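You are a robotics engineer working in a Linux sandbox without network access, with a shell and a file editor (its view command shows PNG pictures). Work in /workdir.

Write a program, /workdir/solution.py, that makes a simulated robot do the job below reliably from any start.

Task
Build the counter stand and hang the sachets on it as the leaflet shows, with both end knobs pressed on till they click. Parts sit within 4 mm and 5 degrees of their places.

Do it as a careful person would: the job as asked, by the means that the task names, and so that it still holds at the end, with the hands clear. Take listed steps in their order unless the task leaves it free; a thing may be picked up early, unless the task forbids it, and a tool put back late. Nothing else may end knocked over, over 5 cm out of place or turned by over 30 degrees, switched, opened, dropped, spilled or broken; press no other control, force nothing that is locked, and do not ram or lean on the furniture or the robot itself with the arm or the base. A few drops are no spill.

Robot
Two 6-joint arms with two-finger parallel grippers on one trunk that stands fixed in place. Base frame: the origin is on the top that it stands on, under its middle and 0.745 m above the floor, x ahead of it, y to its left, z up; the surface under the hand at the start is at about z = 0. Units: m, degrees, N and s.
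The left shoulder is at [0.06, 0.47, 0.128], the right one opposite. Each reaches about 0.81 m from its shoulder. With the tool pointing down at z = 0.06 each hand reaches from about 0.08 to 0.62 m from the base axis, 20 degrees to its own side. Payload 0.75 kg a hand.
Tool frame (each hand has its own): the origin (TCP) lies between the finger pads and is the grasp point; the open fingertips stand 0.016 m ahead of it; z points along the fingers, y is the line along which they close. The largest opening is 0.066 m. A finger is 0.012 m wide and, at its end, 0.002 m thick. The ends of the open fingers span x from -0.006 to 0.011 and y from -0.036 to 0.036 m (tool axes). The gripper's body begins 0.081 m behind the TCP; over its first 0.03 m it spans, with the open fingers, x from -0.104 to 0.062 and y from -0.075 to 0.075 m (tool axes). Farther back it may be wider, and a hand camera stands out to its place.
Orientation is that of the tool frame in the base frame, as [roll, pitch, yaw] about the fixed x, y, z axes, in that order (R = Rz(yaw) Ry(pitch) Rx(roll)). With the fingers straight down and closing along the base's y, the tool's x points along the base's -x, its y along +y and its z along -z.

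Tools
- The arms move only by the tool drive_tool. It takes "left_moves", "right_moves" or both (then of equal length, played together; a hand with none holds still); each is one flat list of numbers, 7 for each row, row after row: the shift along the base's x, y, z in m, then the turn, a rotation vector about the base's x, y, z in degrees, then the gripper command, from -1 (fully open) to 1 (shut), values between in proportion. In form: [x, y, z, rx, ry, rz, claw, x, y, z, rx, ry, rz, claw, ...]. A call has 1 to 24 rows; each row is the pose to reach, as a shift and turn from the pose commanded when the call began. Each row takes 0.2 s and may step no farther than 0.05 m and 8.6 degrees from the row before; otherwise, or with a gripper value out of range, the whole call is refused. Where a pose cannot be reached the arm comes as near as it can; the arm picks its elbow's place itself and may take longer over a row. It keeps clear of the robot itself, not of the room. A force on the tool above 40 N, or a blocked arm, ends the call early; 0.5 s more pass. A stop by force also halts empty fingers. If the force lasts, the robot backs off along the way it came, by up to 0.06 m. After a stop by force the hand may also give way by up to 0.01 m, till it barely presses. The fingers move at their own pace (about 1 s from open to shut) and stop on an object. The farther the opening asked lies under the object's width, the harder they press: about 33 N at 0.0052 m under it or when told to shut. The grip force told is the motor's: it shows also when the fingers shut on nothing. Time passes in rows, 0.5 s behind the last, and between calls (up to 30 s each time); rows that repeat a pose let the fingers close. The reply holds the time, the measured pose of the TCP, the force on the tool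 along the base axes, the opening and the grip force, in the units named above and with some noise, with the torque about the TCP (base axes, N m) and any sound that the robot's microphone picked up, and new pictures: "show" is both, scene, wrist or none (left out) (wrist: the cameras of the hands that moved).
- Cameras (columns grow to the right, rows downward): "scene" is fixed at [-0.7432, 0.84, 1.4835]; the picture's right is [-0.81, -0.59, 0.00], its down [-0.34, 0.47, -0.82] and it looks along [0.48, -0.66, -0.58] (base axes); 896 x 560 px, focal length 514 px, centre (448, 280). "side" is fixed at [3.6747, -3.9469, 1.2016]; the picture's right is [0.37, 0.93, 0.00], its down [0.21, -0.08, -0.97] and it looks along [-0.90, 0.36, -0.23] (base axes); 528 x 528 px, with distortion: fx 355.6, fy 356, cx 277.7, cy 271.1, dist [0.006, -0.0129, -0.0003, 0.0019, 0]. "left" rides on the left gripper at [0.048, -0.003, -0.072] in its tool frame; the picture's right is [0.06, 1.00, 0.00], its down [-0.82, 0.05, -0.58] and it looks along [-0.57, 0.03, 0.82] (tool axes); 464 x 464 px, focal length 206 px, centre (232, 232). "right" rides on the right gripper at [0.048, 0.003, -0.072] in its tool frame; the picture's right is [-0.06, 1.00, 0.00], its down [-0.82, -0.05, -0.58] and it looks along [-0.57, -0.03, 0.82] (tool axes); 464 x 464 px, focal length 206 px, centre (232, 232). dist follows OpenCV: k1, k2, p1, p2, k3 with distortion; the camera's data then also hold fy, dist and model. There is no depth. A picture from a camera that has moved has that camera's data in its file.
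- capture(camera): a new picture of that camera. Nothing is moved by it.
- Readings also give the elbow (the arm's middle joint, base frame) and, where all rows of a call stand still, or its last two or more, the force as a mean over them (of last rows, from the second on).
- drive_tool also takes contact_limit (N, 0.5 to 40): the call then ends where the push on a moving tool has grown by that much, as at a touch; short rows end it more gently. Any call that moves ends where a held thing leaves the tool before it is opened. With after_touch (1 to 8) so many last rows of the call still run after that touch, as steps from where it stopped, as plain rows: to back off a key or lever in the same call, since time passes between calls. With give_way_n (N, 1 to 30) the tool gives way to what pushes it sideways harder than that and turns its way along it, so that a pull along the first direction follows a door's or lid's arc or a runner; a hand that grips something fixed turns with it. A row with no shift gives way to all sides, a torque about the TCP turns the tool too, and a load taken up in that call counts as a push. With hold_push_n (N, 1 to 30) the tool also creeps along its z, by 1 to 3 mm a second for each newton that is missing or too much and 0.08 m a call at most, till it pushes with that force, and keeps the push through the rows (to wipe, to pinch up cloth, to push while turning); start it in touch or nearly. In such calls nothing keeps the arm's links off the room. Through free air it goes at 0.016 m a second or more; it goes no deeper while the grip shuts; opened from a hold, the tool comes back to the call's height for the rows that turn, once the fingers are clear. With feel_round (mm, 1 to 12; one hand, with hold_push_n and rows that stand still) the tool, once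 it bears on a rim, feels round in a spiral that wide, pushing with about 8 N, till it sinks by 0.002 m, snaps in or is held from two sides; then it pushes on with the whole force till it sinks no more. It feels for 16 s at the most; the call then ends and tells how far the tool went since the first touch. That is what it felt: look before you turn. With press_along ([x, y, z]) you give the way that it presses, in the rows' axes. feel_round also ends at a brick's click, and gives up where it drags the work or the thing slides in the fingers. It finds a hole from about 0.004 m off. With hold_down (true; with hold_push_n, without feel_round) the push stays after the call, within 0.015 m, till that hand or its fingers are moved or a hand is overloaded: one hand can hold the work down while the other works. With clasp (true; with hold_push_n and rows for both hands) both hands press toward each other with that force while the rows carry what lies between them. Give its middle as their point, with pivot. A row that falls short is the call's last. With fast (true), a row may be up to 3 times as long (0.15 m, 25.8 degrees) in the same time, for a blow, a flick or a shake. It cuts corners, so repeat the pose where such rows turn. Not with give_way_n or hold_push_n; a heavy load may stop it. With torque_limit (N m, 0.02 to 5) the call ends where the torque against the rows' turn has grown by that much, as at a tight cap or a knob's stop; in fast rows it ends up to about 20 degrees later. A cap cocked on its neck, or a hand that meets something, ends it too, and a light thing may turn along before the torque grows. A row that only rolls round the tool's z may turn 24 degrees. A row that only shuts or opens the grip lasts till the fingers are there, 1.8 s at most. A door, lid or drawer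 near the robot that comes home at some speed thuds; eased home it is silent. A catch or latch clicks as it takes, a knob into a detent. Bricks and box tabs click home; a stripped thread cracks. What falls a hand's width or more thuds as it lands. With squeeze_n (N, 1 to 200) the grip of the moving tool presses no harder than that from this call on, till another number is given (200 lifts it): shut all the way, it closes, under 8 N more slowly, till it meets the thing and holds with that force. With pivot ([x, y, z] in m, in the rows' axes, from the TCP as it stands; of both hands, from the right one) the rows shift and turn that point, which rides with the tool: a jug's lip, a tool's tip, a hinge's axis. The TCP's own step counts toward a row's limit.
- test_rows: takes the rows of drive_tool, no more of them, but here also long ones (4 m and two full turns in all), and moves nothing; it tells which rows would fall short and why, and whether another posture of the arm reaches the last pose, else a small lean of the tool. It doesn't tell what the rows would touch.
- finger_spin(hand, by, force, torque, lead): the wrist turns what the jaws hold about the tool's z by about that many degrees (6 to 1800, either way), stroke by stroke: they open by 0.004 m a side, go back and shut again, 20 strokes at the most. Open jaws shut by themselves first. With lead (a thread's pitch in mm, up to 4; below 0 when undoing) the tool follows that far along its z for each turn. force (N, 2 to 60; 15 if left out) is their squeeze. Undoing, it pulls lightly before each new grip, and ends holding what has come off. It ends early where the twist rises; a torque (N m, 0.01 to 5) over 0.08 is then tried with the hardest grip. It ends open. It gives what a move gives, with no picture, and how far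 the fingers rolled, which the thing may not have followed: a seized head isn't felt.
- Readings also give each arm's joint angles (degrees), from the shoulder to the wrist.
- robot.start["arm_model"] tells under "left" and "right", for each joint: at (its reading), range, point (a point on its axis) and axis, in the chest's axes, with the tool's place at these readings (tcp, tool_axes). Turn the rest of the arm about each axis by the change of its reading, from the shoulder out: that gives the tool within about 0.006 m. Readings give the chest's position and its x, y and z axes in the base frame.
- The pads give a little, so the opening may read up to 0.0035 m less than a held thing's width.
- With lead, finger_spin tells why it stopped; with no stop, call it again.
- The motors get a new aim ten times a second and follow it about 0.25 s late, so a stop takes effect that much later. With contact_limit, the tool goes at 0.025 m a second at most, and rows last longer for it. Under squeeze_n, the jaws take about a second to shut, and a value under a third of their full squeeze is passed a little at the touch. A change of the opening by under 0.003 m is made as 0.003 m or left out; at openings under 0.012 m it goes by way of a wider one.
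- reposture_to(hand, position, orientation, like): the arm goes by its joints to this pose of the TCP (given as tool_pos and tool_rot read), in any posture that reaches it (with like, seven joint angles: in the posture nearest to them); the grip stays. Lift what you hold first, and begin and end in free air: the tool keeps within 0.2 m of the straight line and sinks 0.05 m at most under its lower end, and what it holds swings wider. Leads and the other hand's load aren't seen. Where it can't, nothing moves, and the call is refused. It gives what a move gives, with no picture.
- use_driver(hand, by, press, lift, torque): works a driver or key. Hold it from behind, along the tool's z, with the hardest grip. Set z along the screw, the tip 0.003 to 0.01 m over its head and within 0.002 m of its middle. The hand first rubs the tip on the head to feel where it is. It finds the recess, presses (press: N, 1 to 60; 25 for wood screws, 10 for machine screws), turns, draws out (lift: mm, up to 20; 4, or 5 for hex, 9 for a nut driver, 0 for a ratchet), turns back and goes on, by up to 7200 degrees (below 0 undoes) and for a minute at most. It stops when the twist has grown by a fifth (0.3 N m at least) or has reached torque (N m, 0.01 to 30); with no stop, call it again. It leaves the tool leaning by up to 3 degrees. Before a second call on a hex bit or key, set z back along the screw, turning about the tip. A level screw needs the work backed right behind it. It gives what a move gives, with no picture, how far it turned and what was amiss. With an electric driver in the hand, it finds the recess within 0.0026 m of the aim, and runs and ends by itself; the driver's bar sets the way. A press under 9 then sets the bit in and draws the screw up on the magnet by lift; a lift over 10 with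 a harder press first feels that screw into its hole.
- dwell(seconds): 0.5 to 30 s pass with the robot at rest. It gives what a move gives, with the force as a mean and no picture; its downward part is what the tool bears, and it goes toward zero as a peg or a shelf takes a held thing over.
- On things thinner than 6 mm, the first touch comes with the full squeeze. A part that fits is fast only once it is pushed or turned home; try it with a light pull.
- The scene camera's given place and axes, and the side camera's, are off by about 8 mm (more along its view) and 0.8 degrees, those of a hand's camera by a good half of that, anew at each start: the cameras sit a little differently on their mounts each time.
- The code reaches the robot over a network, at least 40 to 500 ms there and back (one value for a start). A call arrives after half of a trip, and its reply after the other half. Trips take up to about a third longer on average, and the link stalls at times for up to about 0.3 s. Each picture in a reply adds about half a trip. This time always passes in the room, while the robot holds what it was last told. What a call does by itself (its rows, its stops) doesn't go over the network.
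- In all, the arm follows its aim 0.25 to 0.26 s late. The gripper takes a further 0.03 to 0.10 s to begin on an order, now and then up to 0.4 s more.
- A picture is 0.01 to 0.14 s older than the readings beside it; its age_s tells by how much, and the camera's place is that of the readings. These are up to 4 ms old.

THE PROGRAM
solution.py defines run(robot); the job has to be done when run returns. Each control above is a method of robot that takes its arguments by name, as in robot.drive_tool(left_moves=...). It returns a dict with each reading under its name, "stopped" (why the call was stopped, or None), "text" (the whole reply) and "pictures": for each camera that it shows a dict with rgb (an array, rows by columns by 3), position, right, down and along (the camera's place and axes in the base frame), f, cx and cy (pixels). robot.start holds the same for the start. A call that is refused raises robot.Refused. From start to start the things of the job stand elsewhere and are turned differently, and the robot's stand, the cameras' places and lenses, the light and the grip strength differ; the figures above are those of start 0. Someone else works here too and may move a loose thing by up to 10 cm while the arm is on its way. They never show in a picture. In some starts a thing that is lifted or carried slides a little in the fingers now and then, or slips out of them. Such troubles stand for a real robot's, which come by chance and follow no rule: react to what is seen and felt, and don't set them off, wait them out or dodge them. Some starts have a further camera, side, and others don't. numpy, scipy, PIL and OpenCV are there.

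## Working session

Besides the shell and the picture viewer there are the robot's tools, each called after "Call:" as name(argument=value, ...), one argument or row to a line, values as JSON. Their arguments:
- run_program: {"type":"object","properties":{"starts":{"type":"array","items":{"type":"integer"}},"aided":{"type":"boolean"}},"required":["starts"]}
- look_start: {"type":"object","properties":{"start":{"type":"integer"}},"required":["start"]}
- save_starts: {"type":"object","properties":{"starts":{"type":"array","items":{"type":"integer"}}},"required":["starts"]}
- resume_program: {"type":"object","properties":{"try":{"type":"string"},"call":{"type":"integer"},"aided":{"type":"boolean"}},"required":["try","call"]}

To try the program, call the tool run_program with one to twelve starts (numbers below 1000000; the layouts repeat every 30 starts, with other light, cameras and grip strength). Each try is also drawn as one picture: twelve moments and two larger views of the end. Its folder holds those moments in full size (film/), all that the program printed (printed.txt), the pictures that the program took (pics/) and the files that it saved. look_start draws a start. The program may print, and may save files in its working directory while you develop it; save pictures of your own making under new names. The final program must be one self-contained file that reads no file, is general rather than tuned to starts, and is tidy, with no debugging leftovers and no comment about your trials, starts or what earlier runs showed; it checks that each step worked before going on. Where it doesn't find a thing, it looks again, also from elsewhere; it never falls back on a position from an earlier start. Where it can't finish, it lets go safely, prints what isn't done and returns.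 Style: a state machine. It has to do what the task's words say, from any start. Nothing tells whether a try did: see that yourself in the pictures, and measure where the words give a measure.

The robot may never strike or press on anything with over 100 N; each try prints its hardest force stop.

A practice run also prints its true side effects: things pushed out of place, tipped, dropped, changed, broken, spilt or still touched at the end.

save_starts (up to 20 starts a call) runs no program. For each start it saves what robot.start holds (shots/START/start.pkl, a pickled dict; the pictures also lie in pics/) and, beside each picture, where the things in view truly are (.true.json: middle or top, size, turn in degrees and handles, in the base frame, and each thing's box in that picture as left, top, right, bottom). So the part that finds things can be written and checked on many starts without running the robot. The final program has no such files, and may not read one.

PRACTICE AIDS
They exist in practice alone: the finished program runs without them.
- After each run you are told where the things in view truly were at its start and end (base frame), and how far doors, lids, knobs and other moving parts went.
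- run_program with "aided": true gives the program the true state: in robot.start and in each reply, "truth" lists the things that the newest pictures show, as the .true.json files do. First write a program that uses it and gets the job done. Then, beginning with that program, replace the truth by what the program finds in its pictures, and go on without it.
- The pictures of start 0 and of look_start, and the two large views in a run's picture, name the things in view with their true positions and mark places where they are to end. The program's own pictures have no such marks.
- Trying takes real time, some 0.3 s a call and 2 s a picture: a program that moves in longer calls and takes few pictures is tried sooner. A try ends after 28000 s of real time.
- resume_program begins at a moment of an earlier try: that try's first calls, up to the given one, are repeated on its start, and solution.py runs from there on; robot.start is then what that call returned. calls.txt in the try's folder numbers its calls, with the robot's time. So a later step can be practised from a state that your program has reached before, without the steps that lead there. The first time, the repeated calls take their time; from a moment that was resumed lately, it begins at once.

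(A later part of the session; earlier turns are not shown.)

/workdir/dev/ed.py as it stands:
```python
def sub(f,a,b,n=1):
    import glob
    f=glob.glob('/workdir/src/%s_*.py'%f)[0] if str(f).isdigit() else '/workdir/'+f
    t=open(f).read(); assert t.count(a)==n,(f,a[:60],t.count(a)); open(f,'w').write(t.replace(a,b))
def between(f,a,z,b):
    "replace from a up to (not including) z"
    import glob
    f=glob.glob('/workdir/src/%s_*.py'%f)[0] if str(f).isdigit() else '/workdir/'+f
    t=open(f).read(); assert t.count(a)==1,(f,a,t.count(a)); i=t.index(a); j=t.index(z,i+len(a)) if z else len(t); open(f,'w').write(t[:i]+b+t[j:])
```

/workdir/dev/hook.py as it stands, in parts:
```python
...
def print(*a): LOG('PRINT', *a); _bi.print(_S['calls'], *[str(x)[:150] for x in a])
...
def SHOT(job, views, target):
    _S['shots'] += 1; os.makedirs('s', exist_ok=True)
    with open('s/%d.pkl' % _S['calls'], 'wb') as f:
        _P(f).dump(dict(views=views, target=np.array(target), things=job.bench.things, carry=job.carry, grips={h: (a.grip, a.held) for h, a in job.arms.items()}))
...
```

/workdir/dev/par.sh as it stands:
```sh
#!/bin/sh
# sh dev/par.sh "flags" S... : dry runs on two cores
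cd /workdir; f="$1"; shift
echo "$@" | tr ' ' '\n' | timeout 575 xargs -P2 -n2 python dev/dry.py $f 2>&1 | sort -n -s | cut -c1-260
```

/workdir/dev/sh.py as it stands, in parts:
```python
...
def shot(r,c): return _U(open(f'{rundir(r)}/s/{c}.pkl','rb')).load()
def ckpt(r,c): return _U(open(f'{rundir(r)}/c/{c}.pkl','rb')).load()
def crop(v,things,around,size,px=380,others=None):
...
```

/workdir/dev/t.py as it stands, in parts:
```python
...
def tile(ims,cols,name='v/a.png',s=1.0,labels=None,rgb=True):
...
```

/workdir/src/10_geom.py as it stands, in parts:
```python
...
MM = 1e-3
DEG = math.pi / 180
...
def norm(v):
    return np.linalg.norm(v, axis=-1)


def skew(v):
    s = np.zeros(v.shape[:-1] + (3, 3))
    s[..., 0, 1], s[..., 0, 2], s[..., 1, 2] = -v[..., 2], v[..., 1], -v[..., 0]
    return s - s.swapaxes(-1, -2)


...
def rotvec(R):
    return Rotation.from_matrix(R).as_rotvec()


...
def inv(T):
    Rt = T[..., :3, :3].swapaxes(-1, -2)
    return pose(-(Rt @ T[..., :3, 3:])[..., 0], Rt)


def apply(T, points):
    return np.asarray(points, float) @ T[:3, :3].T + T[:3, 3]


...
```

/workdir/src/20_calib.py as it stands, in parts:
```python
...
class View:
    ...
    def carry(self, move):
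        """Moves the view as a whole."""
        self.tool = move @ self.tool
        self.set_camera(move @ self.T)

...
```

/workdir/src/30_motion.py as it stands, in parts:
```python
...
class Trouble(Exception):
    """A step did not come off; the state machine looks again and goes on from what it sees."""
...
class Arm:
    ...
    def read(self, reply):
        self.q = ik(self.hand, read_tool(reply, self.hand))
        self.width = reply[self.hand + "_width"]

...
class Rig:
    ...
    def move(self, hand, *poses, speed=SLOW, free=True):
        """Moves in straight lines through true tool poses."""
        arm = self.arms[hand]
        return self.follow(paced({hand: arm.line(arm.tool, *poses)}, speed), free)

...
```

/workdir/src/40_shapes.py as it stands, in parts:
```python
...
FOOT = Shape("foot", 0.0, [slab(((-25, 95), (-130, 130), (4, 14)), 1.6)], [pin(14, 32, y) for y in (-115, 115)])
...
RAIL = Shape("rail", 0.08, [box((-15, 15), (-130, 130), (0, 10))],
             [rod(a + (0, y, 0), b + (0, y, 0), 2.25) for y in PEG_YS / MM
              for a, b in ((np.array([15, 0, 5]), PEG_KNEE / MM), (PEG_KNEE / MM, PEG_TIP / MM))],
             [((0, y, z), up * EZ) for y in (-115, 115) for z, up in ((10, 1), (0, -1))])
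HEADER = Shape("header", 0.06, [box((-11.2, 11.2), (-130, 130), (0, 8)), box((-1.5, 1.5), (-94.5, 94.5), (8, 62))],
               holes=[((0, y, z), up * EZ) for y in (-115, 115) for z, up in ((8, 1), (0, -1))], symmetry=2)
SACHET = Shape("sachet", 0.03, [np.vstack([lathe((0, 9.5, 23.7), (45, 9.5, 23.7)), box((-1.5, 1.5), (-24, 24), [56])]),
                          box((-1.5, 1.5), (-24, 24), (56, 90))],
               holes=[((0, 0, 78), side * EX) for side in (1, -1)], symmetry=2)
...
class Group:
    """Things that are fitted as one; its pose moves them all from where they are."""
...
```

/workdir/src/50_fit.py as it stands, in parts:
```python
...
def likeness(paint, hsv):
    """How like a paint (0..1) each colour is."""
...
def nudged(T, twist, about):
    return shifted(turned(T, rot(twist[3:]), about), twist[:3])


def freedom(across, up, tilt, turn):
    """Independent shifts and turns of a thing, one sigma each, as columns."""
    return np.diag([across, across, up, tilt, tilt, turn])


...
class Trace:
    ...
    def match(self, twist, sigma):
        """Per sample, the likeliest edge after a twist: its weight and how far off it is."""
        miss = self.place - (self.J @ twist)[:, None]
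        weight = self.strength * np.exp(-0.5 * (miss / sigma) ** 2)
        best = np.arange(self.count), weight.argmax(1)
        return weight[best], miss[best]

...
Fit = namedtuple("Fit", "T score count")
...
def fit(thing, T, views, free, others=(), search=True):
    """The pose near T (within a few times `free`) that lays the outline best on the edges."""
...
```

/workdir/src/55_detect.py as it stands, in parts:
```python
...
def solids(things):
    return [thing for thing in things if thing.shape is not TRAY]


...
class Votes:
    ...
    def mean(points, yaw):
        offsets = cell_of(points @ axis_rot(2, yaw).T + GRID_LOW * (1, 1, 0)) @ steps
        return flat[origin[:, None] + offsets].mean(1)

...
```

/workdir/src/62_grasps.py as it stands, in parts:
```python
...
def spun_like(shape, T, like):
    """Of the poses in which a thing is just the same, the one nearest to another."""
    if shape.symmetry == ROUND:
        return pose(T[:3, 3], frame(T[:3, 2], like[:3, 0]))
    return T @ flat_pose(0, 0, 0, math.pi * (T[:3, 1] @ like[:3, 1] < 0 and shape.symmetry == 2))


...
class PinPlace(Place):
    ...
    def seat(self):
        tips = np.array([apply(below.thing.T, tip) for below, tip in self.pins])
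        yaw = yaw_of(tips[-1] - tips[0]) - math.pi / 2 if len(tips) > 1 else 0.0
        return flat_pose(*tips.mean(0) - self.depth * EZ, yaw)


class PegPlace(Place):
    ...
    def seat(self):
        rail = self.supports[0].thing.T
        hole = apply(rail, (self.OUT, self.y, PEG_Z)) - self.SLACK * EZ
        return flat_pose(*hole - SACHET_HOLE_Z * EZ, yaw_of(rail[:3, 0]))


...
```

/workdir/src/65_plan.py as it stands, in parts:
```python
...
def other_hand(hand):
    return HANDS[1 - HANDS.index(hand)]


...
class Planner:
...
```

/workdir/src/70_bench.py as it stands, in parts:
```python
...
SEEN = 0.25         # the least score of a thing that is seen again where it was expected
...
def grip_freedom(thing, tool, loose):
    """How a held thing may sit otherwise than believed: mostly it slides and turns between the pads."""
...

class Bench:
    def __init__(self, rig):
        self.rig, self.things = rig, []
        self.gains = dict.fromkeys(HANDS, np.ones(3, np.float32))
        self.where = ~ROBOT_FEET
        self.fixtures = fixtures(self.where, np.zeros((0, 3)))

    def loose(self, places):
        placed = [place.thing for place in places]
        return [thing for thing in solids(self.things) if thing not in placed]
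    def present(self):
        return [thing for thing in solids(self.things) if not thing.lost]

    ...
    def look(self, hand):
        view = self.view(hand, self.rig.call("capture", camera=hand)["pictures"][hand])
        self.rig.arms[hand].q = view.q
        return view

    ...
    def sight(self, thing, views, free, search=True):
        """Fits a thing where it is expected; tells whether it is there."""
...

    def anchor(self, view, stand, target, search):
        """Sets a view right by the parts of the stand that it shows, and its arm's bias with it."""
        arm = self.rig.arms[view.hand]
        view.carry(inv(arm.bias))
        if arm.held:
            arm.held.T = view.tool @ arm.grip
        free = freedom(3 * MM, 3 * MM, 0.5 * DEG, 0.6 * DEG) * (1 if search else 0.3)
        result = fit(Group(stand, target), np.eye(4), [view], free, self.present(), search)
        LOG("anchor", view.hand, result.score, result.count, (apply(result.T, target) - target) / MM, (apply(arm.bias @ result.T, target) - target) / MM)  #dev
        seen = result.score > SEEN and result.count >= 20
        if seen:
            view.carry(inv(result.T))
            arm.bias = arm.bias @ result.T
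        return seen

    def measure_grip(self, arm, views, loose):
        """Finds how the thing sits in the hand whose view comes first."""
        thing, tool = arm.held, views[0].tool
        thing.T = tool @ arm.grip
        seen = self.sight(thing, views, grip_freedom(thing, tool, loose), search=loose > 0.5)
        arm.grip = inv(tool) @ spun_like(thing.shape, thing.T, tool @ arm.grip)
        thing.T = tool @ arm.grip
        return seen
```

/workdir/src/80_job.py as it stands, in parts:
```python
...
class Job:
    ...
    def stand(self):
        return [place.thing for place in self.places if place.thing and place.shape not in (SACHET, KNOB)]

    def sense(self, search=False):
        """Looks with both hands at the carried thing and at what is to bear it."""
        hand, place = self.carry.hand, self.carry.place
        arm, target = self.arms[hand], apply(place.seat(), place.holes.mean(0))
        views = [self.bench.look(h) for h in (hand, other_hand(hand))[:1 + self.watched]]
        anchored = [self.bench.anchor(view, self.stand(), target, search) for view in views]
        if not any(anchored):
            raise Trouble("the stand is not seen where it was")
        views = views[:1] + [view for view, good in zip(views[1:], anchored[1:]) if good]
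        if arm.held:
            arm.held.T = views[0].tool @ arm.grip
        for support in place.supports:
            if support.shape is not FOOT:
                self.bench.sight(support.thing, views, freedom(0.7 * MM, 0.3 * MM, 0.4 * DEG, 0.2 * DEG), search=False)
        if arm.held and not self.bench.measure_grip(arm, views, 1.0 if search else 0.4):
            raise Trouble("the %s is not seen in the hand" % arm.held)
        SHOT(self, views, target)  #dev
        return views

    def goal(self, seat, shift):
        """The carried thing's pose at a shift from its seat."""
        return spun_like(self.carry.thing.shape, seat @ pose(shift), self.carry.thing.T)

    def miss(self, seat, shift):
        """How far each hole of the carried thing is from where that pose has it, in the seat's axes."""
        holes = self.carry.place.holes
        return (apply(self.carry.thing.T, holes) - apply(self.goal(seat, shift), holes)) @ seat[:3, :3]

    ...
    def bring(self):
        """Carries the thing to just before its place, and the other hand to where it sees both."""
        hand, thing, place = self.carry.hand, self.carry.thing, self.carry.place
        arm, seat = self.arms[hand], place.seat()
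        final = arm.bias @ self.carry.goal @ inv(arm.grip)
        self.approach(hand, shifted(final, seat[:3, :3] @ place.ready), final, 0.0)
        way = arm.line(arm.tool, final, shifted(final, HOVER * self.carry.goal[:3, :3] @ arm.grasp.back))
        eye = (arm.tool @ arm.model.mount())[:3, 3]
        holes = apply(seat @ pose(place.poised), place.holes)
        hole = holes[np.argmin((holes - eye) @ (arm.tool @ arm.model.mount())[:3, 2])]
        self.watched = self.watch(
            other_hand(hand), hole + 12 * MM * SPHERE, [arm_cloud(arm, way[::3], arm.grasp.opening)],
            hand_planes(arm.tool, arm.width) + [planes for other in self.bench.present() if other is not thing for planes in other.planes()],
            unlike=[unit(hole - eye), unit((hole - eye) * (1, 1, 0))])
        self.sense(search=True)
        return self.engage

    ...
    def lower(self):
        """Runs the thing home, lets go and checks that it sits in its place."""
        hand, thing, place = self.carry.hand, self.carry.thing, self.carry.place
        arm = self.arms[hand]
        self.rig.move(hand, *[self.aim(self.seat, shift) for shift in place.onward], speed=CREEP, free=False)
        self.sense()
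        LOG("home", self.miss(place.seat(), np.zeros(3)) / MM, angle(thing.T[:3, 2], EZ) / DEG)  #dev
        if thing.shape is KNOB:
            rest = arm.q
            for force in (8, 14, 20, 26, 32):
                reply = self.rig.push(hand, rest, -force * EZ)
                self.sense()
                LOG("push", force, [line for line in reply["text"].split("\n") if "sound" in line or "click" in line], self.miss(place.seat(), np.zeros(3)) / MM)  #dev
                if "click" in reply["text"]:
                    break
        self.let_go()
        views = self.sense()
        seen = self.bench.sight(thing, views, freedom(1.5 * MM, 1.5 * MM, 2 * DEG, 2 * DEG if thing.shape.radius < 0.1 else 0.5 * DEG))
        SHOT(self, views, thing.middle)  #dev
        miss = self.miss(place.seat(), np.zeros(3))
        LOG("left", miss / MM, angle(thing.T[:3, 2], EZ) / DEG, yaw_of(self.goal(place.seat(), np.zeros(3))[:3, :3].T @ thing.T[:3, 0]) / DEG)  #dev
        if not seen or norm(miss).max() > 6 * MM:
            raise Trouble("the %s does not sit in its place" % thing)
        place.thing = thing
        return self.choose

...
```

View /workdir/v/a.png

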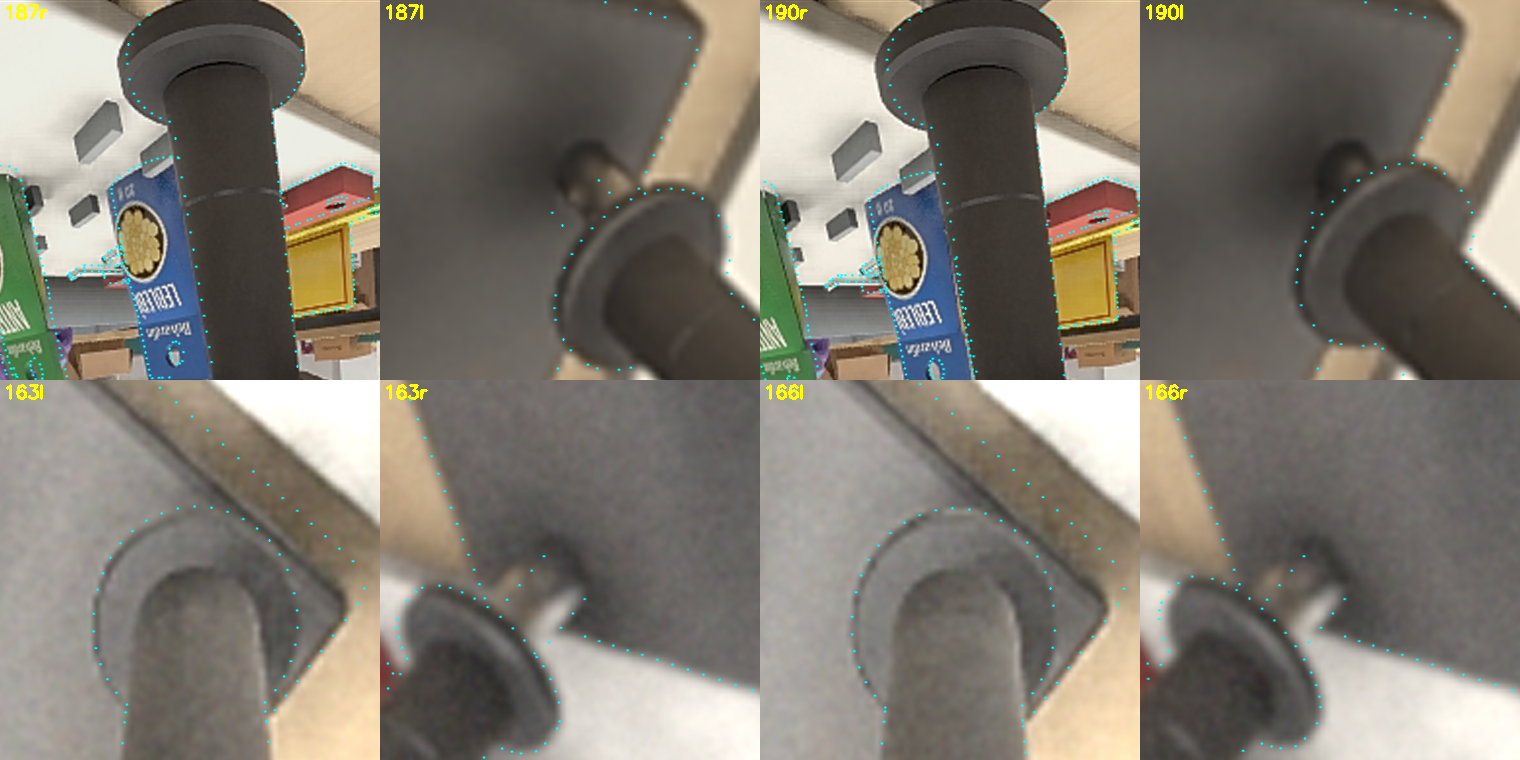

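```bash
cd /workdir; cat src/50_fit.py; sed -n 51,100p src/20_calib.py; grep -E "^(69|70|76) " runs/018_start9/log.txt | cut -c1-150
```

```text
# ----------------------------------------------------------------------------
# Fitting.  A shape's outline is laid on the edges in one or more views.
# ----------------------------------------------------------------------------
WOOD = np.array([200, 168, 128], np.float32)
PAINTS = {      # middle hue, half its range; saturation from, to; value from, to
    "red": (3, 11, 0.40, 2, 0.25, 2), "orange": (22, 7, 0.58, 2, 0.3, 2), "yellow": (43, 9, 0.56, 2, 0.3, 2),
    "gold": (40, 9, 0.54, 2, 0.25, 2), "green": (115, 45, 0.24, 2, 0.12, 2), "blue": (220, 24, 0.28, 2, 0.12, 2),
    "purple": (290, 32, 0.26, 2, 0.12, 2), "black": (0, 999, -1, 0.5, -1, 0.4), "grey": (0, 999, -1, 0.3, -1, 0.56),
    "chrome": (0, 999, -1, 0.25, 0.4, 0.8), "white": (0, 999, -1, 0.2, 0.72, 9), "wood": (33, 8, 0.23, 0.5, 0.42, 2)}


def to_hsv(colours):
    return cv2.cvtColor(np.ascontiguousarray(colours, np.float32), cv2.COLOR_RGB2HSV)


def likeness(paint, hsv):
    """How like a paint (0..1) each colour is."""
    hue, spread, s_low, s_high, v_low, v_high = PAINTS[paint]
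    h, s, v = hsv[..., 0], hsv[..., 1], hsv[..., 2]
    margins = [(spread - np.abs((h - hue + 180) % 360 - 180)) / (2 + 0.3 * spread),
               np.minimum(s - s_low, s_high - s) / 0.12, np.minimum(v - v_low, v_high - v) / 0.1]
    return np.clip(0.5 + np.minimum.reduce(margins), 0, 1)


def hidden(view, points, pieces=()):
    """Which points the view's own fingers, the other hand or the given pieces hide."""
    return pierced(view.eye, points, [*finger_planes(view.tool, view.width), *view.screens, *pieces])


def wood_samples(view, loose):
    """The picture's own colours where it shows bare bench top."""
    grid = np.mgrid[8:view.rgb.shape[1]:12, 8:view.rgb.shape[0]:12].reshape(2, -1).T
    points = view.on_plane(grid, 0)
    keep = (np.abs(points[:, 0] - 0.33) < 0.3) & (np.abs(points[:, 1]) < 0.5)
    keep[keep] = ~hidden(view, points[keep])
    colours = view.rgb[grid[keep, 1], grid[keep, 0]].astype(np.float32).reshape(-1, 3)
    if not len(colours):
        return colours
    h, s, v = to_hsv(colours[None] * view.gain / 255)[0].T
    return colours[(np.abs(h - 33) < 6 + 12 * loose) & (np.abs(s - 0.36) < 0.1 + 0.1 * loose) & (v > 0.5 - 0.35 * loose)]


def balance(view, usual):
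    """Sets the view's gains so that the bench top has the colour WOOD."""
    view.gain = usual
    samples = wood_samples(view, loose=0.4)
    if len(samples) > 60:
        view.gain = WOOD / np.median(samples, 0)


def nudged(T, twist, about):
    return shifted(turned(T, rot(twist[3:]), about), twist[:3])


def freedom(across, up, tilt, turn):
    """Independent shifts and turns of a thing, one sigma each, as columns."""
    return np.diag([across, across, up, tilt, tilt, turn])


def outline(thing, T, view, others, most):
    """Visible outline samples: points, directions along and across, weights, which are painted."""
    shape, edges = thing.shape, thing.shape.edges
    sight = edges.point - apply(inv(T), view.eye)
    index = np.flatnonzero((np.sum(edges.face * sight, 1) < 0) != (np.sum(edges.other_face * sight, 1) < 0))
    pixels, depth = view.project(apply(T, edges.point[index]))
    across = np.cross(edges.along[index], unit(sight[index]))
    length = shape.SPACING * norm(across) * view.f / np.maximum(depth, 0.01)
    shown = view.inside(pixels, depth, 5)
    if not shown.any():
        return None
    index, across, length = index[shown], unit(across[shown]), np.minimum(length[shown], 4)
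    total = np.cumsum(length)
    picks = np.unique(np.searchsorted(total, np.arange(1.0, total[-1], max(3.0, total[-1] / most))))
    index, across = index[picks], across[picks]
    across *= np.sign(np.sum(across * edges.out[index], 1))[:, None]
    rim = ~edges.other_face[index].any(1)
    probe = edges.point[index] + np.where(rim[:, None], 2.5 * MM * edges.face[index], 0.8 * MM * across)
    eye = apply(inv(T), view.eye)
    keep = ~pierced(eye, probe, shape.planes) & ~hidden(view, apply(T, probe), others)
    keep &= rim | ~edges.painted[index] | ~pierced(eye, probe, shape.painted_planes, 3.0)
    if not keep.any():
        return None
    index = index[keep]
    return apply(T, edges.point[index]), edges.along[index] @ T[:3, :3].T, across[keep] @ T[:3, :3].T, edges.painted[index]


def in_front(view, thing, T, others):
    """The pieces of those other things that may hide some of this one."""
    middle, pieces = apply(T, thing.shape.middle) - view.eye, []
    for other in others:
        there = other.middle - view.eye
        spread = math.asin(min(1, thing.shape.radius / norm(middle))) + math.asin(min(1, other.shape.radius / norm(there)))
        if other is not thing and angle(middle, there) < spread:
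            pieces += other.planes()
    return pieces


class Trace:
    """The edges that lie across a thing's outline, up to `reach` pixels to either side."""

    def __init__(self, thing, T, views, others, reach, most=90):
        self.reach, self.about = reach, apply(T, thing.shape.middle)
        steps = np.arange(-reach - 3, reach + 4)
        rows, self.owner, edges = [np.zeros((0, 6))], [], []
        for (part, there), (k, view) in itertools.product(thing.parts(T), enumerate(views)):
            seen = outline(part, there, view, in_front(view, part, there, others), most)
            if seen is None:
                continue
            points, along, across, painted = seen
            pixels, depth = view.project(points)
            way = unit(view.project(points + 0.1 * MM * along)[0] - pixels)
            normal = np.column_stack([way[:, 1], -way[:, 0]])
            scale = np.sum((view.project(points + 0.1 * MM * across)[0] - pixels) * normal, 1) / (0.1 * MM)
            line = pixels[:, None] + (normal * np.sign(scale)[:, None])[:, None] * steps[:, None]
            strips = np.array([view.colours(line + side * way[:, None]) for side in (-1.0, 0.0, 1.0)])
            edges.append(self.find_edges(strips, painted, part.colour))
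            rows.append(np.hstack([across, np.cross(points - self.about, across)]) * np.abs(scale)[:, None])
            self.owner += [k] * len(points)
        self.J, self.owner = np.vstack(rows), np.array(self.owner, int)
        self.count = len(self.J)
        if self.count:
            self.place, self.strength = np.concatenate(edges, 1)

    def find_edges(self, strips, painted, paint):
        """Along each strip, where the edges are and how like the thing's outline they look."""
        profiles = strips.mean(0)
        change, aside = norm(profiles[:, 2:] - profiles[:, :-2]), (strips[2] - strips[0])
        aside = norm(aside[:, 2:-4] + aside[:, 3:-3] + aside[:, 4:-2]) / 3
        square = 1 / (1 + (aside / (0.55 * change[:, 2:-2] + 0.01)) ** 4)
        slope = change / (0.25 + profiles[:, 1:-1].mean(2))
        before, here, after = slope[:, 1:-3], slope[:, 2:-2], slope[:, 3:-1]
        peak = (here > before) & (here >= after)
        between = 0.5 * (after - before) / np.maximum(2 * here - before - after, 1e-6) * peak
        hsv = to_hsv(profiles)
        like = np.where(painted[:, None], likeness(paint, hsv), likeness("chrome", hsv))
        inner = np.maximum.reduce([like[:, :-6], like[:, 1:-5], like[:, 2:-4]])
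        outer = np.minimum(like[:, 5:-1], like[:, 6:])
        floor = np.where(painted & (paint != "chrome"), 0.08, 0.35)[:, None]
        return (np.arange(-self.reach, self.reach + 1) + between,
                peak * square * (1 - np.exp(-(here / 0.13) ** 2)) * (floor + (1 - floor) * inner * (1 - 0.85 * outer)))

    def match(self, twist, sigma):
        """Per sample, the likeliest edge after a twist: its weight and how far off it is."""
        miss = self.place - (self.J @ twist)[:, None]
        weight = self.strength * np.exp(-0.5 * (miss / sigma) ** 2)
        best = np.arange(self.count), weight.argmax(1)
        return weight[best], miss[best]

    def scores(self, twists, sigma):
        """Mean edge strength under each of many twists (rows)."""
        kernel = np.exp(-0.5 * (np.arange(-8, 9) / sigma) ** 2)
        table = np.minimum(ndimage.convolve1d(self.strength, kernel, axis=1, mode="constant"), 1)
        table = np.pad(table, ((0, 0), (1, 1))).astype(np.float32)
        column = np.clip(np.rint(twists @ self.J.T) + self.reach + 1, 0, table.shape[1] - 1).astype(np.int32)
        return table.ravel()[column + np.arange(self.count, dtype=np.int32) * table.shape[1]].mean(1)


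Fit = namedtuple("Fit", "T score count")
DRAWS = np.random.default_rng(0).standard_normal((400, 6))


def fit(thing, T, views, free, others=(), search=True):
    """The pose near T (within a few times `free`) that lays the outline best on the edges."""
    about, x = apply(T, thing.shape.middle), np.zeros(free.shape[1])
    size = norm(norm(free[:3])) + 0.6 * thing.shape.radius * norm(norm(free[3:]))
    pixels = size * max([view.f / max(norm(about - view.eye), 0.07) for view in views], default=0)
    stages = [("cloud", 1.2), ("cloud", 0.4), ("descent", 2.0), ("scan", 1.8)] if search else [("descent", 2.0)]
    for stage, spread in stages + [("descent", 1.2)]:
        reach = 5 if stage == "descent" else int(np.clip(1.8 * spread * pixels, 4, 45))
        trace = Trace(thing, nudged(T, free @ x, about), views, others, reach, 50 if stage == "cloud" else 90)
        if trace.count < 6:
            return Fit(T, 0.0, 0)
        A, step = trace.J @ free, np.zeros_like(x)
        for shrink in (1.0, 0.5, 0.25):
            if stage == "descent":
                weight, miss = trace.match(free @ step, spread * (0.5 + 0.5 * shrink))
                step += np.linalg.solve(A.T * weight @ A + np.eye(len(x)), A.T @ (weight * miss) - x - step)
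                continue
            if stage == "cloud":
                tries, sigma = spread * shrink * DRAWS[:, :len(x)], np.clip(0.22 * spread * pixels * shrink, 1, 4)
            else:
                directions = np.linalg.eigh(A.T @ A)[1].T
                tries, sigma = np.vstack([np.outer(np.linspace(-5, 5, 81) * shrink, d) for d in directions]), 1.0
            tries = np.vstack([step, step + tries])
            step = tries[np.argmax(trace.scores(tries @ free.T, sigma) - 0.003 * np.sum((x + tries) ** 2, 1))]
        x = x + step
    return Fit(nudged(T, free @ x, about), float(trace.match(free @ step, 1.0)[0].mean()), trace.count)


def paint_match(thing, T, views, others=()):
    """How far the thing's place in the views has its paint."""
    shape, likes = thing.shape, [[0.0]]
    for view in views:
        eye = apply(inv(T), view.eye)
        points = apply(T, shape.core[~pierced(eye, shape.core, shape.planes[len(shape.painted_planes):])])
        pixels, depth = view.project(points)
        shown = view.inside(pixels, depth) & ~hidden(view, points, in_front(view, thing, T, others))
        if shown.any():
            hsv = to_hsv(view.colours(pixels[shown][None]))
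            like = likeness(thing.colour, hsv)
            likes.append(np.maximum(like, likeness("white", hsv))[0] if thing.colour == "chrome" else like[0])
    return float(np.mean(np.concatenate(likes)))
class View:
    """One picture from a hand camera with the arm's state when it was taken."""

    def __init__(self, model, picture, width):
        self.model, self.hand, self.width = model, model.hand, width
        self.rgb = np.ascontiguousarray(picture["rgb"])
        self.f = float(picture["f"])
        self.centre = np.array([picture["cx"], picture["cy"]]) - 0.5
        self.read = read_camera(picture)
        self.gain = np.ones(3, np.float32)
        self.screens = []
        self.place()

    def place(self):
        self.q = ik(self.hand, self.read @ inv(self.model.nominal_mount))
        self.tool = self.model.tool(self.q)
        self.set_camera(self.tool @ self.model.mount())

    def set_camera(self, T):
        self.T, self.eye, self.R = T, T[:3, 3], T[:3, :3]

    def carry(self, move):
        """Moves the view as a whole."""
        self.tool = move @ self.tool
        self.set_camera(move @ self.T)

    def project(self, points):
        """Pixels and depths of base-frame points."""
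        c = (points - self.eye) @ self.R
        return c[..., :2] / np.maximum(c[..., 2:], 5 * MM) * self.f + self.centre, c[..., 2]

    def rays(self, pixels):
        n = (np.asarray(pixels, float) - self.centre) / self.f
        return unit(np.concatenate([n, np.ones(n.shape[:-1] + (1,))], -1) @ self.R.T)

    def on_plane(self, pixels, z):
        d = self.rays(pixels)
        return self.eye + d * ((z - self.eye[2]) / np.minimum(d[..., 2], -1e-3))[..., None]

    def colours(self, pixels):
        """Balanced colours (0..1) at a two-dimensional array of pixels."""
        samples = cv2.remap(self.rgb, pixels.astype(np.float32), None, cv2.INTER_LINEAR, borderMode=cv2.BORDER_REPLICATE)
        return samples * (self.gain / 255)

    def inside(self, pixels, depth, border=2):
        h, w = self.rgb.shape[:2]
        u, v = pixels[..., 0], pixels[..., 1]
        return (depth > 0.01) & (u >= border) & (v >= border) & (u <= w - 1 - border) & (v <= h - 1 - border)


70 181 anchor left 0.50 32 [0.9 -1.5 -0.1] [0.9 -1.5 -0.1]
70 181 anchor right 0.75 88 [2.0 -3.0 0.0] [2.0 -3.0 0.0]
70 181 sight black post 0.62 60 0.83 [-0.5 0.9 2.0] 0.65
70 181 == engage
76 187 anchor left 0.54 33 [0.4 0.0 -0.2] [1.2 -1.5 -0.4]
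76 187 anchor right 0.73 83 [0.1 0.0 0.1] [2.1 -3.0 0.1]
76 187 sight black post 0.59 66 0.83 [0.1 -0.0 -0.4] 0.26
76 187 poised [2.2 0.4 -0.2] 0.26
```

```bash
cd /workdir; cat > /tmp/a.py <<'E'
exec(open('/workdir/dev/sh.py').read())
D=shot('018_9',163); th=[t for t in solids(D['things']) if t.shape is FOOT or t is D['carry'].thing]
ims=[crop(v,th,D['target'],None,760) for v in D['views']]
tile(ims,2)
for v in D['views']: print(np.round(v.eye/MM),np.round(D['target']/MM))
E
python /tmp/a.py
```

```text
[267. 138. 220.] [302.  89.  14.]
[187. -22. 115.] [302.  89.  14.]
```

View /workdir/v/a.png

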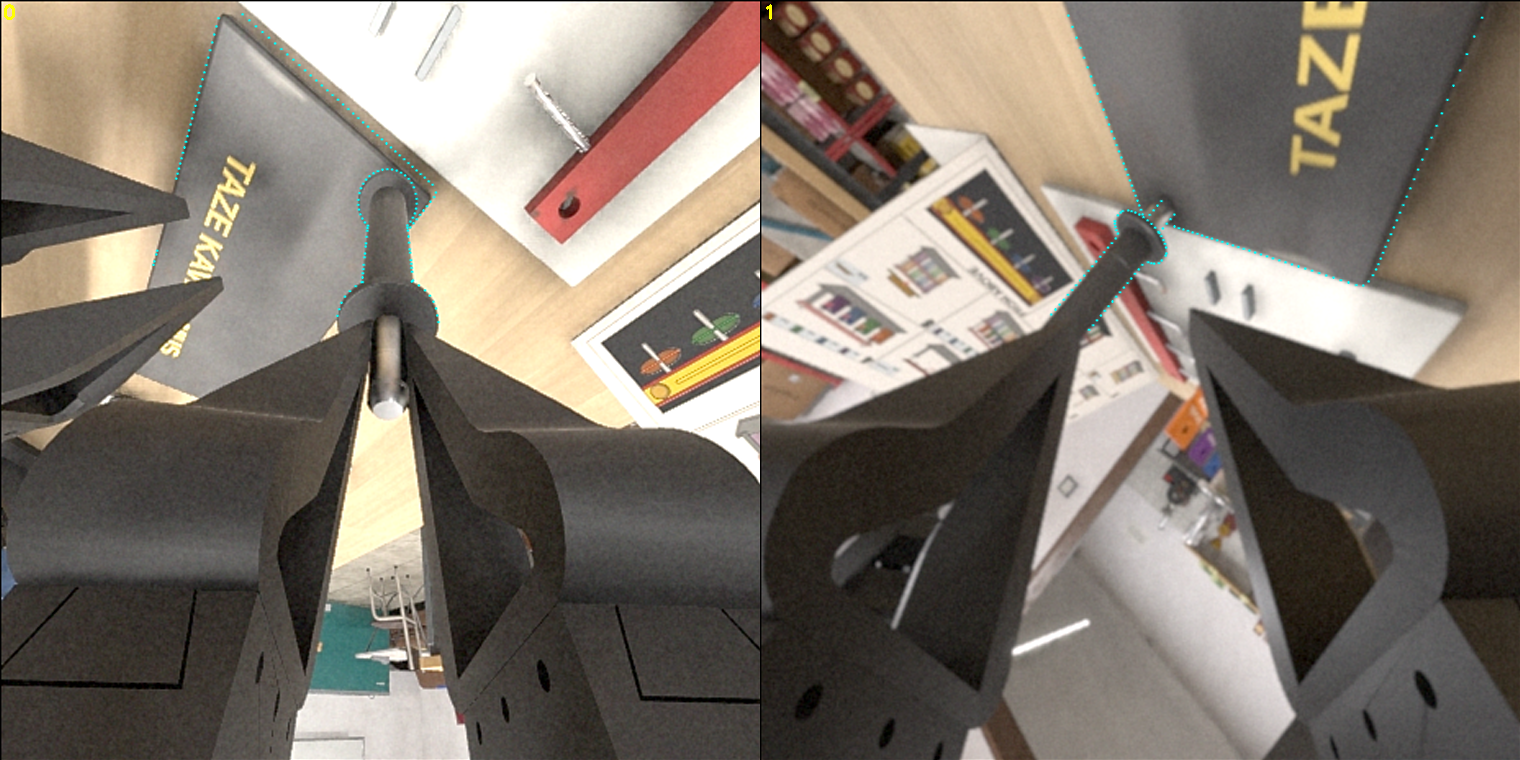

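```bash
cd /workdir; grep -n '"grey"' src/*.py | cut -c1-150; grep -n "Fit(\|fit(" src/*.py | cut -c1-170; python - <<'E'
exec(open('dev/ed.py').read())
sub(50,'''Fit = namedtuple("Fit", "T score count")
''','''Fit = namedtuple("Fit", "T score count rows", defaults=[None])      # rows: weighted (slopes by twist, miss)
''')
sub(50,'''    return Fit(nudged(T, free @ x, about), float(trace.match(free @ step, 1.0)[0].mean()), trace.count)
''','''    weight, miss = trace.match(free @ step, 1.0)
    return Fit(nudged(T, free @ x, about), float(weight.mean()), trace.count, np.column_stack([trace.J, miss]) * np.sqrt(weight)[:, None])


def twist_of(move, about):
    return np.r_[apply(move, about) - about, rotvec(move[:3, :3])]


def recentred(about, to):
    """Takes twists about one point to the same twists about another."""
    return np.block([[np.eye(3), -skew(to - about)], [np.zeros((3, 3)), np.eye(3)]])


def fused(sightings, count):
    """The unknowns (in sigmas) that best explain (twist by unknowns, twist seen, rows of the fit), odd ones discounted."""
    trust = np.ones(len(sightings))
    for _ in range(6):
        A = [rows[:, :6] @ slopes for slopes, _, rows in sightings]
        b = [rows[:, :6] @ seen + rows[:, 6] for _, seen, rows in sightings]
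        x = np.linalg.solve(np.eye(count) + sum(t * a.T @ a for t, a in zip(trust, A)), sum(t * a.T @ v for t, a, v in zip(trust, A, b)))
        misfit = [np.sum((a @ x - v) ** 2) - np.sum(rows[:, 6] ** 2) for a, v, (_, _, rows) in zip(A, b, sightings)]
        trust = 1 / (1 + np.maximum(misfit, 0) / 12)
    LOG("fused", misfit)  #dev
    return x
''')
sub(50,'''        like = np.where(painted[:, None], likeness(paint, hsv), likeness("chrome", hsv))''','''        like = np.where(painted[:, None], likeness(GLOSSY.get(paint, paint), hsv), likeness("chrome", hsv))''')
sub(50,'''"wood": (33, 8, 0.23, 0.5, 0.42, 2)}
''','''"wood": (33, 8, 0.23, 0.5, 0.42, 2),
    "steel": (0, 999, -1, 0.24, -1, 0.74), "soot": (0, 999, -1, 0.36, -1, 0.55)}
GLOSSY = {"grey": "steel", "black": "soot"}     # how dark paints may look where they catch the light
''')
sub(50,'''            like = likeness(thing.colour, hsv)
''','''            like = likeness(GLOSSY.get(thing.colour, thing.colour), hsv)
''')
between(70,"    def anchor(self","    def measure_grip",'''    def align(self, views, stand, apart, target, reach):
        """Sets right, by all views at once: the stand, its parts `apart`, each arm's bias and the first hand's grip.

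        Tells which of these were seen.  All twists are about the target."""
        arms = [self.rig.arms[view.hand] for view in views]
        held, tool = arms[0].held, views[0].tool
        sigmas = {"stand": freedom(2 * MM * reach, 0, 0, 0.5 * DEG * reach)}
        sigmas.update({arm: freedom(1.5 * MM, 1.5 * MM, 0.4 * DEG, 0.4 * DEG) for arm in arms})
        sigmas.update({thing: recentred(thing.T[:3, 3], target) @ seat_freedom(thing.shape, reach) for thing in apart})
        if held:
            held.T = tool @ arms[0].grip
            sigmas[held] = recentred(held.middle, target) @ grip_freedom(held, tool, reach)
        F = {key: np.hstack([sigma * (other is key) for other, sigma in sigmas.items()]) for key in sigmas}
        sightings, seen = [], set()
        for view, arm in zip(views, arms):
            base = Group([thing for thing in stand if thing not in apart], target)
            bodies = [("stand", base, np.eye(4), arm.bias, F[arm] + F["stand"])]
            bodies += [(thing, thing, thing.T, arm.bias, F[arm] + F["stand"] + F[thing]) for thing in apart]
            if held:
                bodies.append((held, held, held.T, arm.bias @ inv(arms[0].bias), F[arm] - F[arms[0]] + F[held]))
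            for key, body, T, bias, slopes in bodies:
                middle = apply(T, body.shape.middle)
                U, S, _ = np.linalg.svd(recentred(target, middle) @ slopes)
                result = fit(body, bias @ T, [view], U * S * min(1, 0.2 + reach), self.present(), search=reach > 0.5)
                LOG("  saw", view.hand[0], key, result.score, result.count, twist_of(result.T @ inv(T), target)[:3] / MM)  #dev
                if result.score > SEEN and result.count >= 8:
                    seen.add(key)
                    sightings.append((recentred(target, middle) @ slopes, twist_of(result.T @ inv(T), middle),
                                      result.rows * min(2, math.sqrt(60 / result.count))))
        x = fused(sightings, 6 * len(sigmas)) if sightings else np.zeros(6 * len(sigmas))
        for view, arm in zip(views, arms):
            arm.bias = nudged(np.eye(4), F[arm] @ x, target)
            view.carry(inv(arm.bias))
        for thing in dict.fromkeys(stand + apart):
            thing.T = nudged(thing.T, (F["stand"] + F.get(thing, 0)) @ x, target)
        if held:
            arms[0].grip = inv(tool) @ spun_like(held.shape, nudged(held.T, F[held] @ x, target), held.T)
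            held.T = views[0].tool @ arms[0].grip
        LOG("  aligned", *[v for key in F for v in (getattr(key, "hand", key), (F[key] @ x)[:3] / MM)])  #dev
        return seen

''')
sub(70,'''class Bench:
''','''def seat_freedom(shape, loose):
    """How a part may sit on the stand otherwise than believed."""
    turn = {FOOT: 0, RAIL: 0.3, HEADER: 0.3, SACHET: 6}.get(shape, 0)
    return freedom(MM, 0.4 * MM, (3 if shape is SACHET else 0.4) * DEG, turn * DEG) * max(loose, 0.6)


class Bench:
''')
between(80,"    def sense(self, search=False):","    def goal(self",'''    def sense(self, reach=0.3):
        """Looks with both hands at the carried thing and at what is to bear it."""
        hand, thing, place = self.carry.hand, self.carry.thing, self.carry.place
        target, held = apply(place.seat(), place.holes.mean(0)), self.arms[hand].held
        views = [self.bench.look(h) for h in (hand, other_hand(hand))[:1 + self.watched]]
        supports = [support.thing for support in place.supports if support.shape is not FOOT]
        seen = self.bench.align(views, self.stand(), supports + [thing] * (not held), target, reach)
        SHOT(self, views, target)  #dev
        if not seen - {thing}:
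            raise Trouble("the stand is not seen where it was")
        if thing not in seen:
            raise Trouble("the %s is not seen %s" % (thing, "in the hand" if held else "on the stand"))

''')
sub(80,"        self.sense(search=True)\n","        for arm in self.arms.values():\n            arm.bias = np.eye(4)\n        self.sense(1.0)\n        self.sense(0.6)\n")
sub(80,"final = arm.bias @ self.carry.goal @ inv(arm.grip)","final = self.carry.goal @ inv(arm.grip)")
between(80,"        views = self.sense()\n        seen = self.bench.sight(","        miss = self.miss(place.seat(), np.zeros(3))\n        LOG(\"left\"","        self.sense(1.5)\n")
sub(80,"if not seen or norm(miss).max() > 6 * MM:","if norm(miss).max() > 6 * MM:")
E
cat > /tmp/a.py <<'E'
exec(open('/workdir/dev/sh.py').read())
def LOG(*a): print(*[np.round(x,1) if isinstance(x,(np.ndarray,list)) else ('%.2f'%x if isinstance(x,float) else x) for x in a])
ims=[]
for r,c0,cs in (('018_9',70,(163,166)),('018_24',123,(187,190))):
  for c in cs:
    job,_,_=ckpt(r,c0); D=shot(r,c); V=D['views']; job.bench.things=D['things']; place=D['carry'].place
    for h,(g,held) in D['grips'].items(): job.arms[h].grip,job.arms[h].held,job.arms[h].bias=g,held,np.eye(4)
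    foot=job.foot()
    for reach in (1,.6):
        for v in V: v.place()
        t0=time.time(); job.bench.align(V,[foot],[],D['target'],reach)
        print('MISS',np.round((D['carry'].thing.T[:3,3]-place.seat()[:3,3])/MM,1),'%.1fs'%(time.time()-t0))
    ims+=[crop(v,[foot,D['carry'].thing],D['target'],.03,380) for v in V]
tile(ims,4)
E
python /tmp/a.py | grep -v "^  saw.*0.00 0" | cut -c1-150
```

```text
src/50_fit.py:8:    "purple": (290, 32, 0.26, 2, 0.12, 2), "black": (0, 999, -1, 0.5, -1, 0.4), "grey": (0, 999, -1, 0.3, -1, 0.56),
src/55_detect.py:7:VOTED = ("red", "orange", "yellow", "green", "blue", "purple", "black", "grey", "chrome", "white", "wood")
src/55_detect.py:8:KIT = ((TRAY, "white", 2), (FOOT, "grey", 1), (RAIL, "red", 2), (HEADER, "yellow", 1),
src/62_grasps.py:103:    foot, tip = Place(1, FOOT, "grey"), POST_TOP * EZ
src/50_fit.py:162:def fit(thing, T, views, free, others=(), search=True):
src/50_fit.py:172:            return Fit(T, 0.0, 0)
src/50_fit.py:187:    return Fit(nudged(T, free @ x, about), float(trace.match(free @ step, 1.0)[0].mean()), trace.count)
src/55_detect.py:208:            fits = [fit(thing, T @ flat_pose(0, 0, 0, math.pi * k / turns), views, free, solid) for k in range(turns)]
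src/55_detect.py:211:            best = max([best] + [fit(thing, T, views, loose_freedom(shape), solid) for T in again], key=lambda f: f.score)
src/70_bench.py:136:        result = fit(thing, thing.T, views, free, self.present(), search)
src/70_bench.py:151:        result = fit(Group(stand, target), np.eye(4), [view], free, self.present(), search)
  saw l stand 0.84 37 [ 1.1 -6.2 -0.9]
  saw l black post 0.48 37 [ 1.8 -2.   0.3]
  saw r stand 0.80 80 [ 2.  -2.6 -0.4]
  saw r black post 0.61 33 [ 2.8  1.3 -0.6]
fused [-1.   1.2  0.6  0.3]
  aligned stand [ 1.2 -3.6  0. ] left [-0.2 -2.7 -0.6] right [ 0.8  0.6 -0.4] black post [ 2.  -2.1 -0.9]
MISS [ 3.   2.  19.8] 0.0s
  saw l stand 0.83 37 [-0.1 -2.8 -1. ]
  saw l black post 0.50 37 [-0.1  0.   0.2]
  saw r stand 0.80 80 [ 0.9  0.8 -0.3]
  saw r black post 0.67 32 [ 1.7  4.1 -0.2]
fused [0.7 0.3 1.7 2. ]
  aligned stand [ 0.2 -0.7  0. ] left [-0.3 -2.1 -0.8] right [ 0.6  1.1 -0.3] black post [-0.  -0.  -0.1]
MISS [ 2.8  2.1 19.9] 0.0s
  saw l stand 0.73 36 [ 1.1 -5.9 -0.7]
  saw l black post 0.55 40 [ 0.8 -1.2 -0.1]
  saw r stand 0.78 80 [ 1.8 -2.8 -0.4]
  saw r black post 0.66 33 [ 2.1  1.  -0.6]
fused [-1.2  0.4  0.7 -0.2]
  aligned stand [ 1.1 -3.6  0. ] left [-0.1 -2.4 -0.6] right [ 0.7  0.3 -0.2] black post [ 1.2 -1.7 -1. ]
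MISS [ 2.4  1.7 19.1] 0.0s
  saw l stand 0.78 36 [-0.1 -2.6 -0.8]
  saw l black post 0.55 41 [ 0.2 -0.1  0.1]
  saw r stand 0.82 79 [ 0.8  0.5 -0.2]
  saw r black post 0.69 33 [ 1.4  3.2 -0.1]
fused [0.  0.1 1.1 1.3]
  aligned stand [ 0.2 -0.6  0. ] left [-0.2 -1.9 -0.7] right [ 0.6  1.  -0.3] black post [ 0.3 -0.1 -0.1]
MISS [ 2.5  1.6 19. ] 0.0s
  saw r black post 0.68 41 [-4.4  3.7  2.5]
  saw l stand 0.87 47 [-3.3  0.   0.4]
  saw l black post 0.59 26 [-4.6  1.5  1.4]
fused [ 0.9  0.  -0.4]
  aligned stand [-2.5  0.2  0. ] right [-0.4  0.9  0.6] left [-1.  -0.8 -0.1] black post [-4.1  3.5  2.2]
MISS [ 0.6  2.4 22.2] 0.0s
  saw r black post 0.69 41 [-0.5  0.4  0.4]
  saw l stand 0.89 47 [-1.1 -0.7 -0.1]
  saw l black post 0.63 26 [-0.8 -2.1 -0.8]
fused [0.5 0.1 0.6]
  aligned stand [-0.5  0.   0. ] right [-0.1  1.   0.6] left [-0.7 -0.9 -0.2] black post [-0.3  0.2  0.3]
MISS [ 0.6  2.5 22.6] 0.0s
  saw r black post 0.67 41 [-5.   3.8  2.6]
  saw l stand 0.86 43 [-3.3 -0.   0.5]
  saw l black post 0.53 25 [-4.7  1.5  1.7]
fused [ 1.8 -0.  -0.4]
  aligned stand [-2.6  0.2  0. ] right [-0.5  0.9  0.4] left [-0.9 -0.8 -0. ] black post [-4.6  3.4  2.2]
MISS [ 1.1  3.1 17.6] 0.0s
  saw r black post 0.68 41 [-0.6  0.5  0.5]
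  saw l stand 0.89 42 [-1.  -0.8 -0. ]
  saw l black post 0.62 24 [-0.4 -2.2 -0.5]
fused [1.4 0.1 0.8]
  aligned stand [-0.5  0.   0. ] right [-0.3  0.9  0.3] left [-0.5 -0.9 -0.1] black post [-0.2  0.1  0.3]
MISS [ 1.3  3.2 18. ] 0.0s
```

View /workdir/v/a.png

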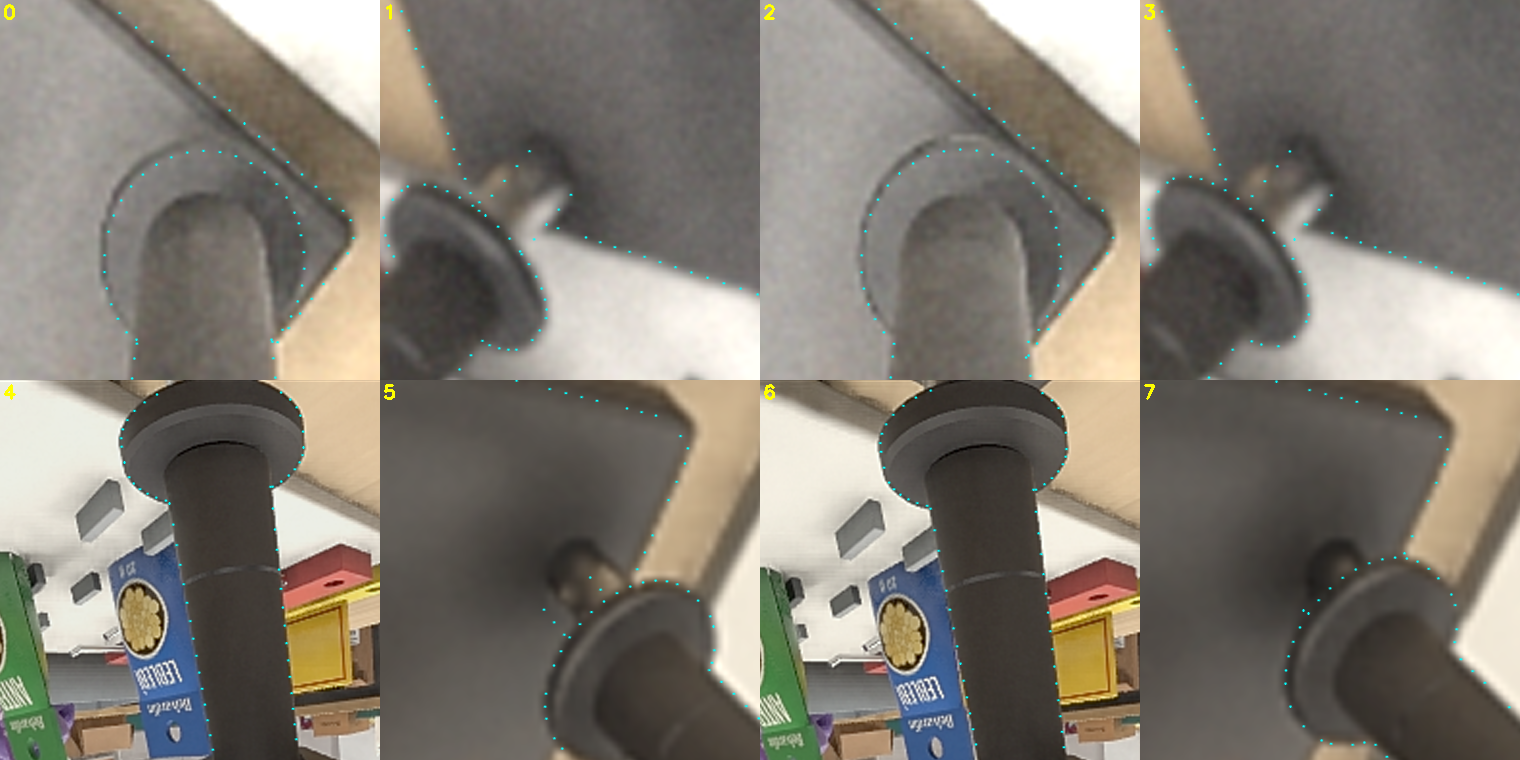

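```bash
cd /workdir
cat > /tmp/b.py <<'E'
exec(open('/workdir/dev/sh.py').read())
D=shot('018_24',187); v=D['views'][1]; v.place(); foot=[t for t in D['things'] if t.shape is FOOT][0]
print(np.round(apply(inv(foot.T),v.eye)/MM))
r=fit(foot,foot.T,[v],freedom(3*MM,1.5*MM,.4*DEG,.6*DEG),solids(D['things'])); foot.T=r.T; print(r.score)
ims=[crop(v,[foot],D['target'],None,640),crop(v,[],D['target'],.06,640)]
tile(ims,2)
E
python /tmp/b.py
```

```text
[-89. -34. 177.]
0.8400046435782998
```

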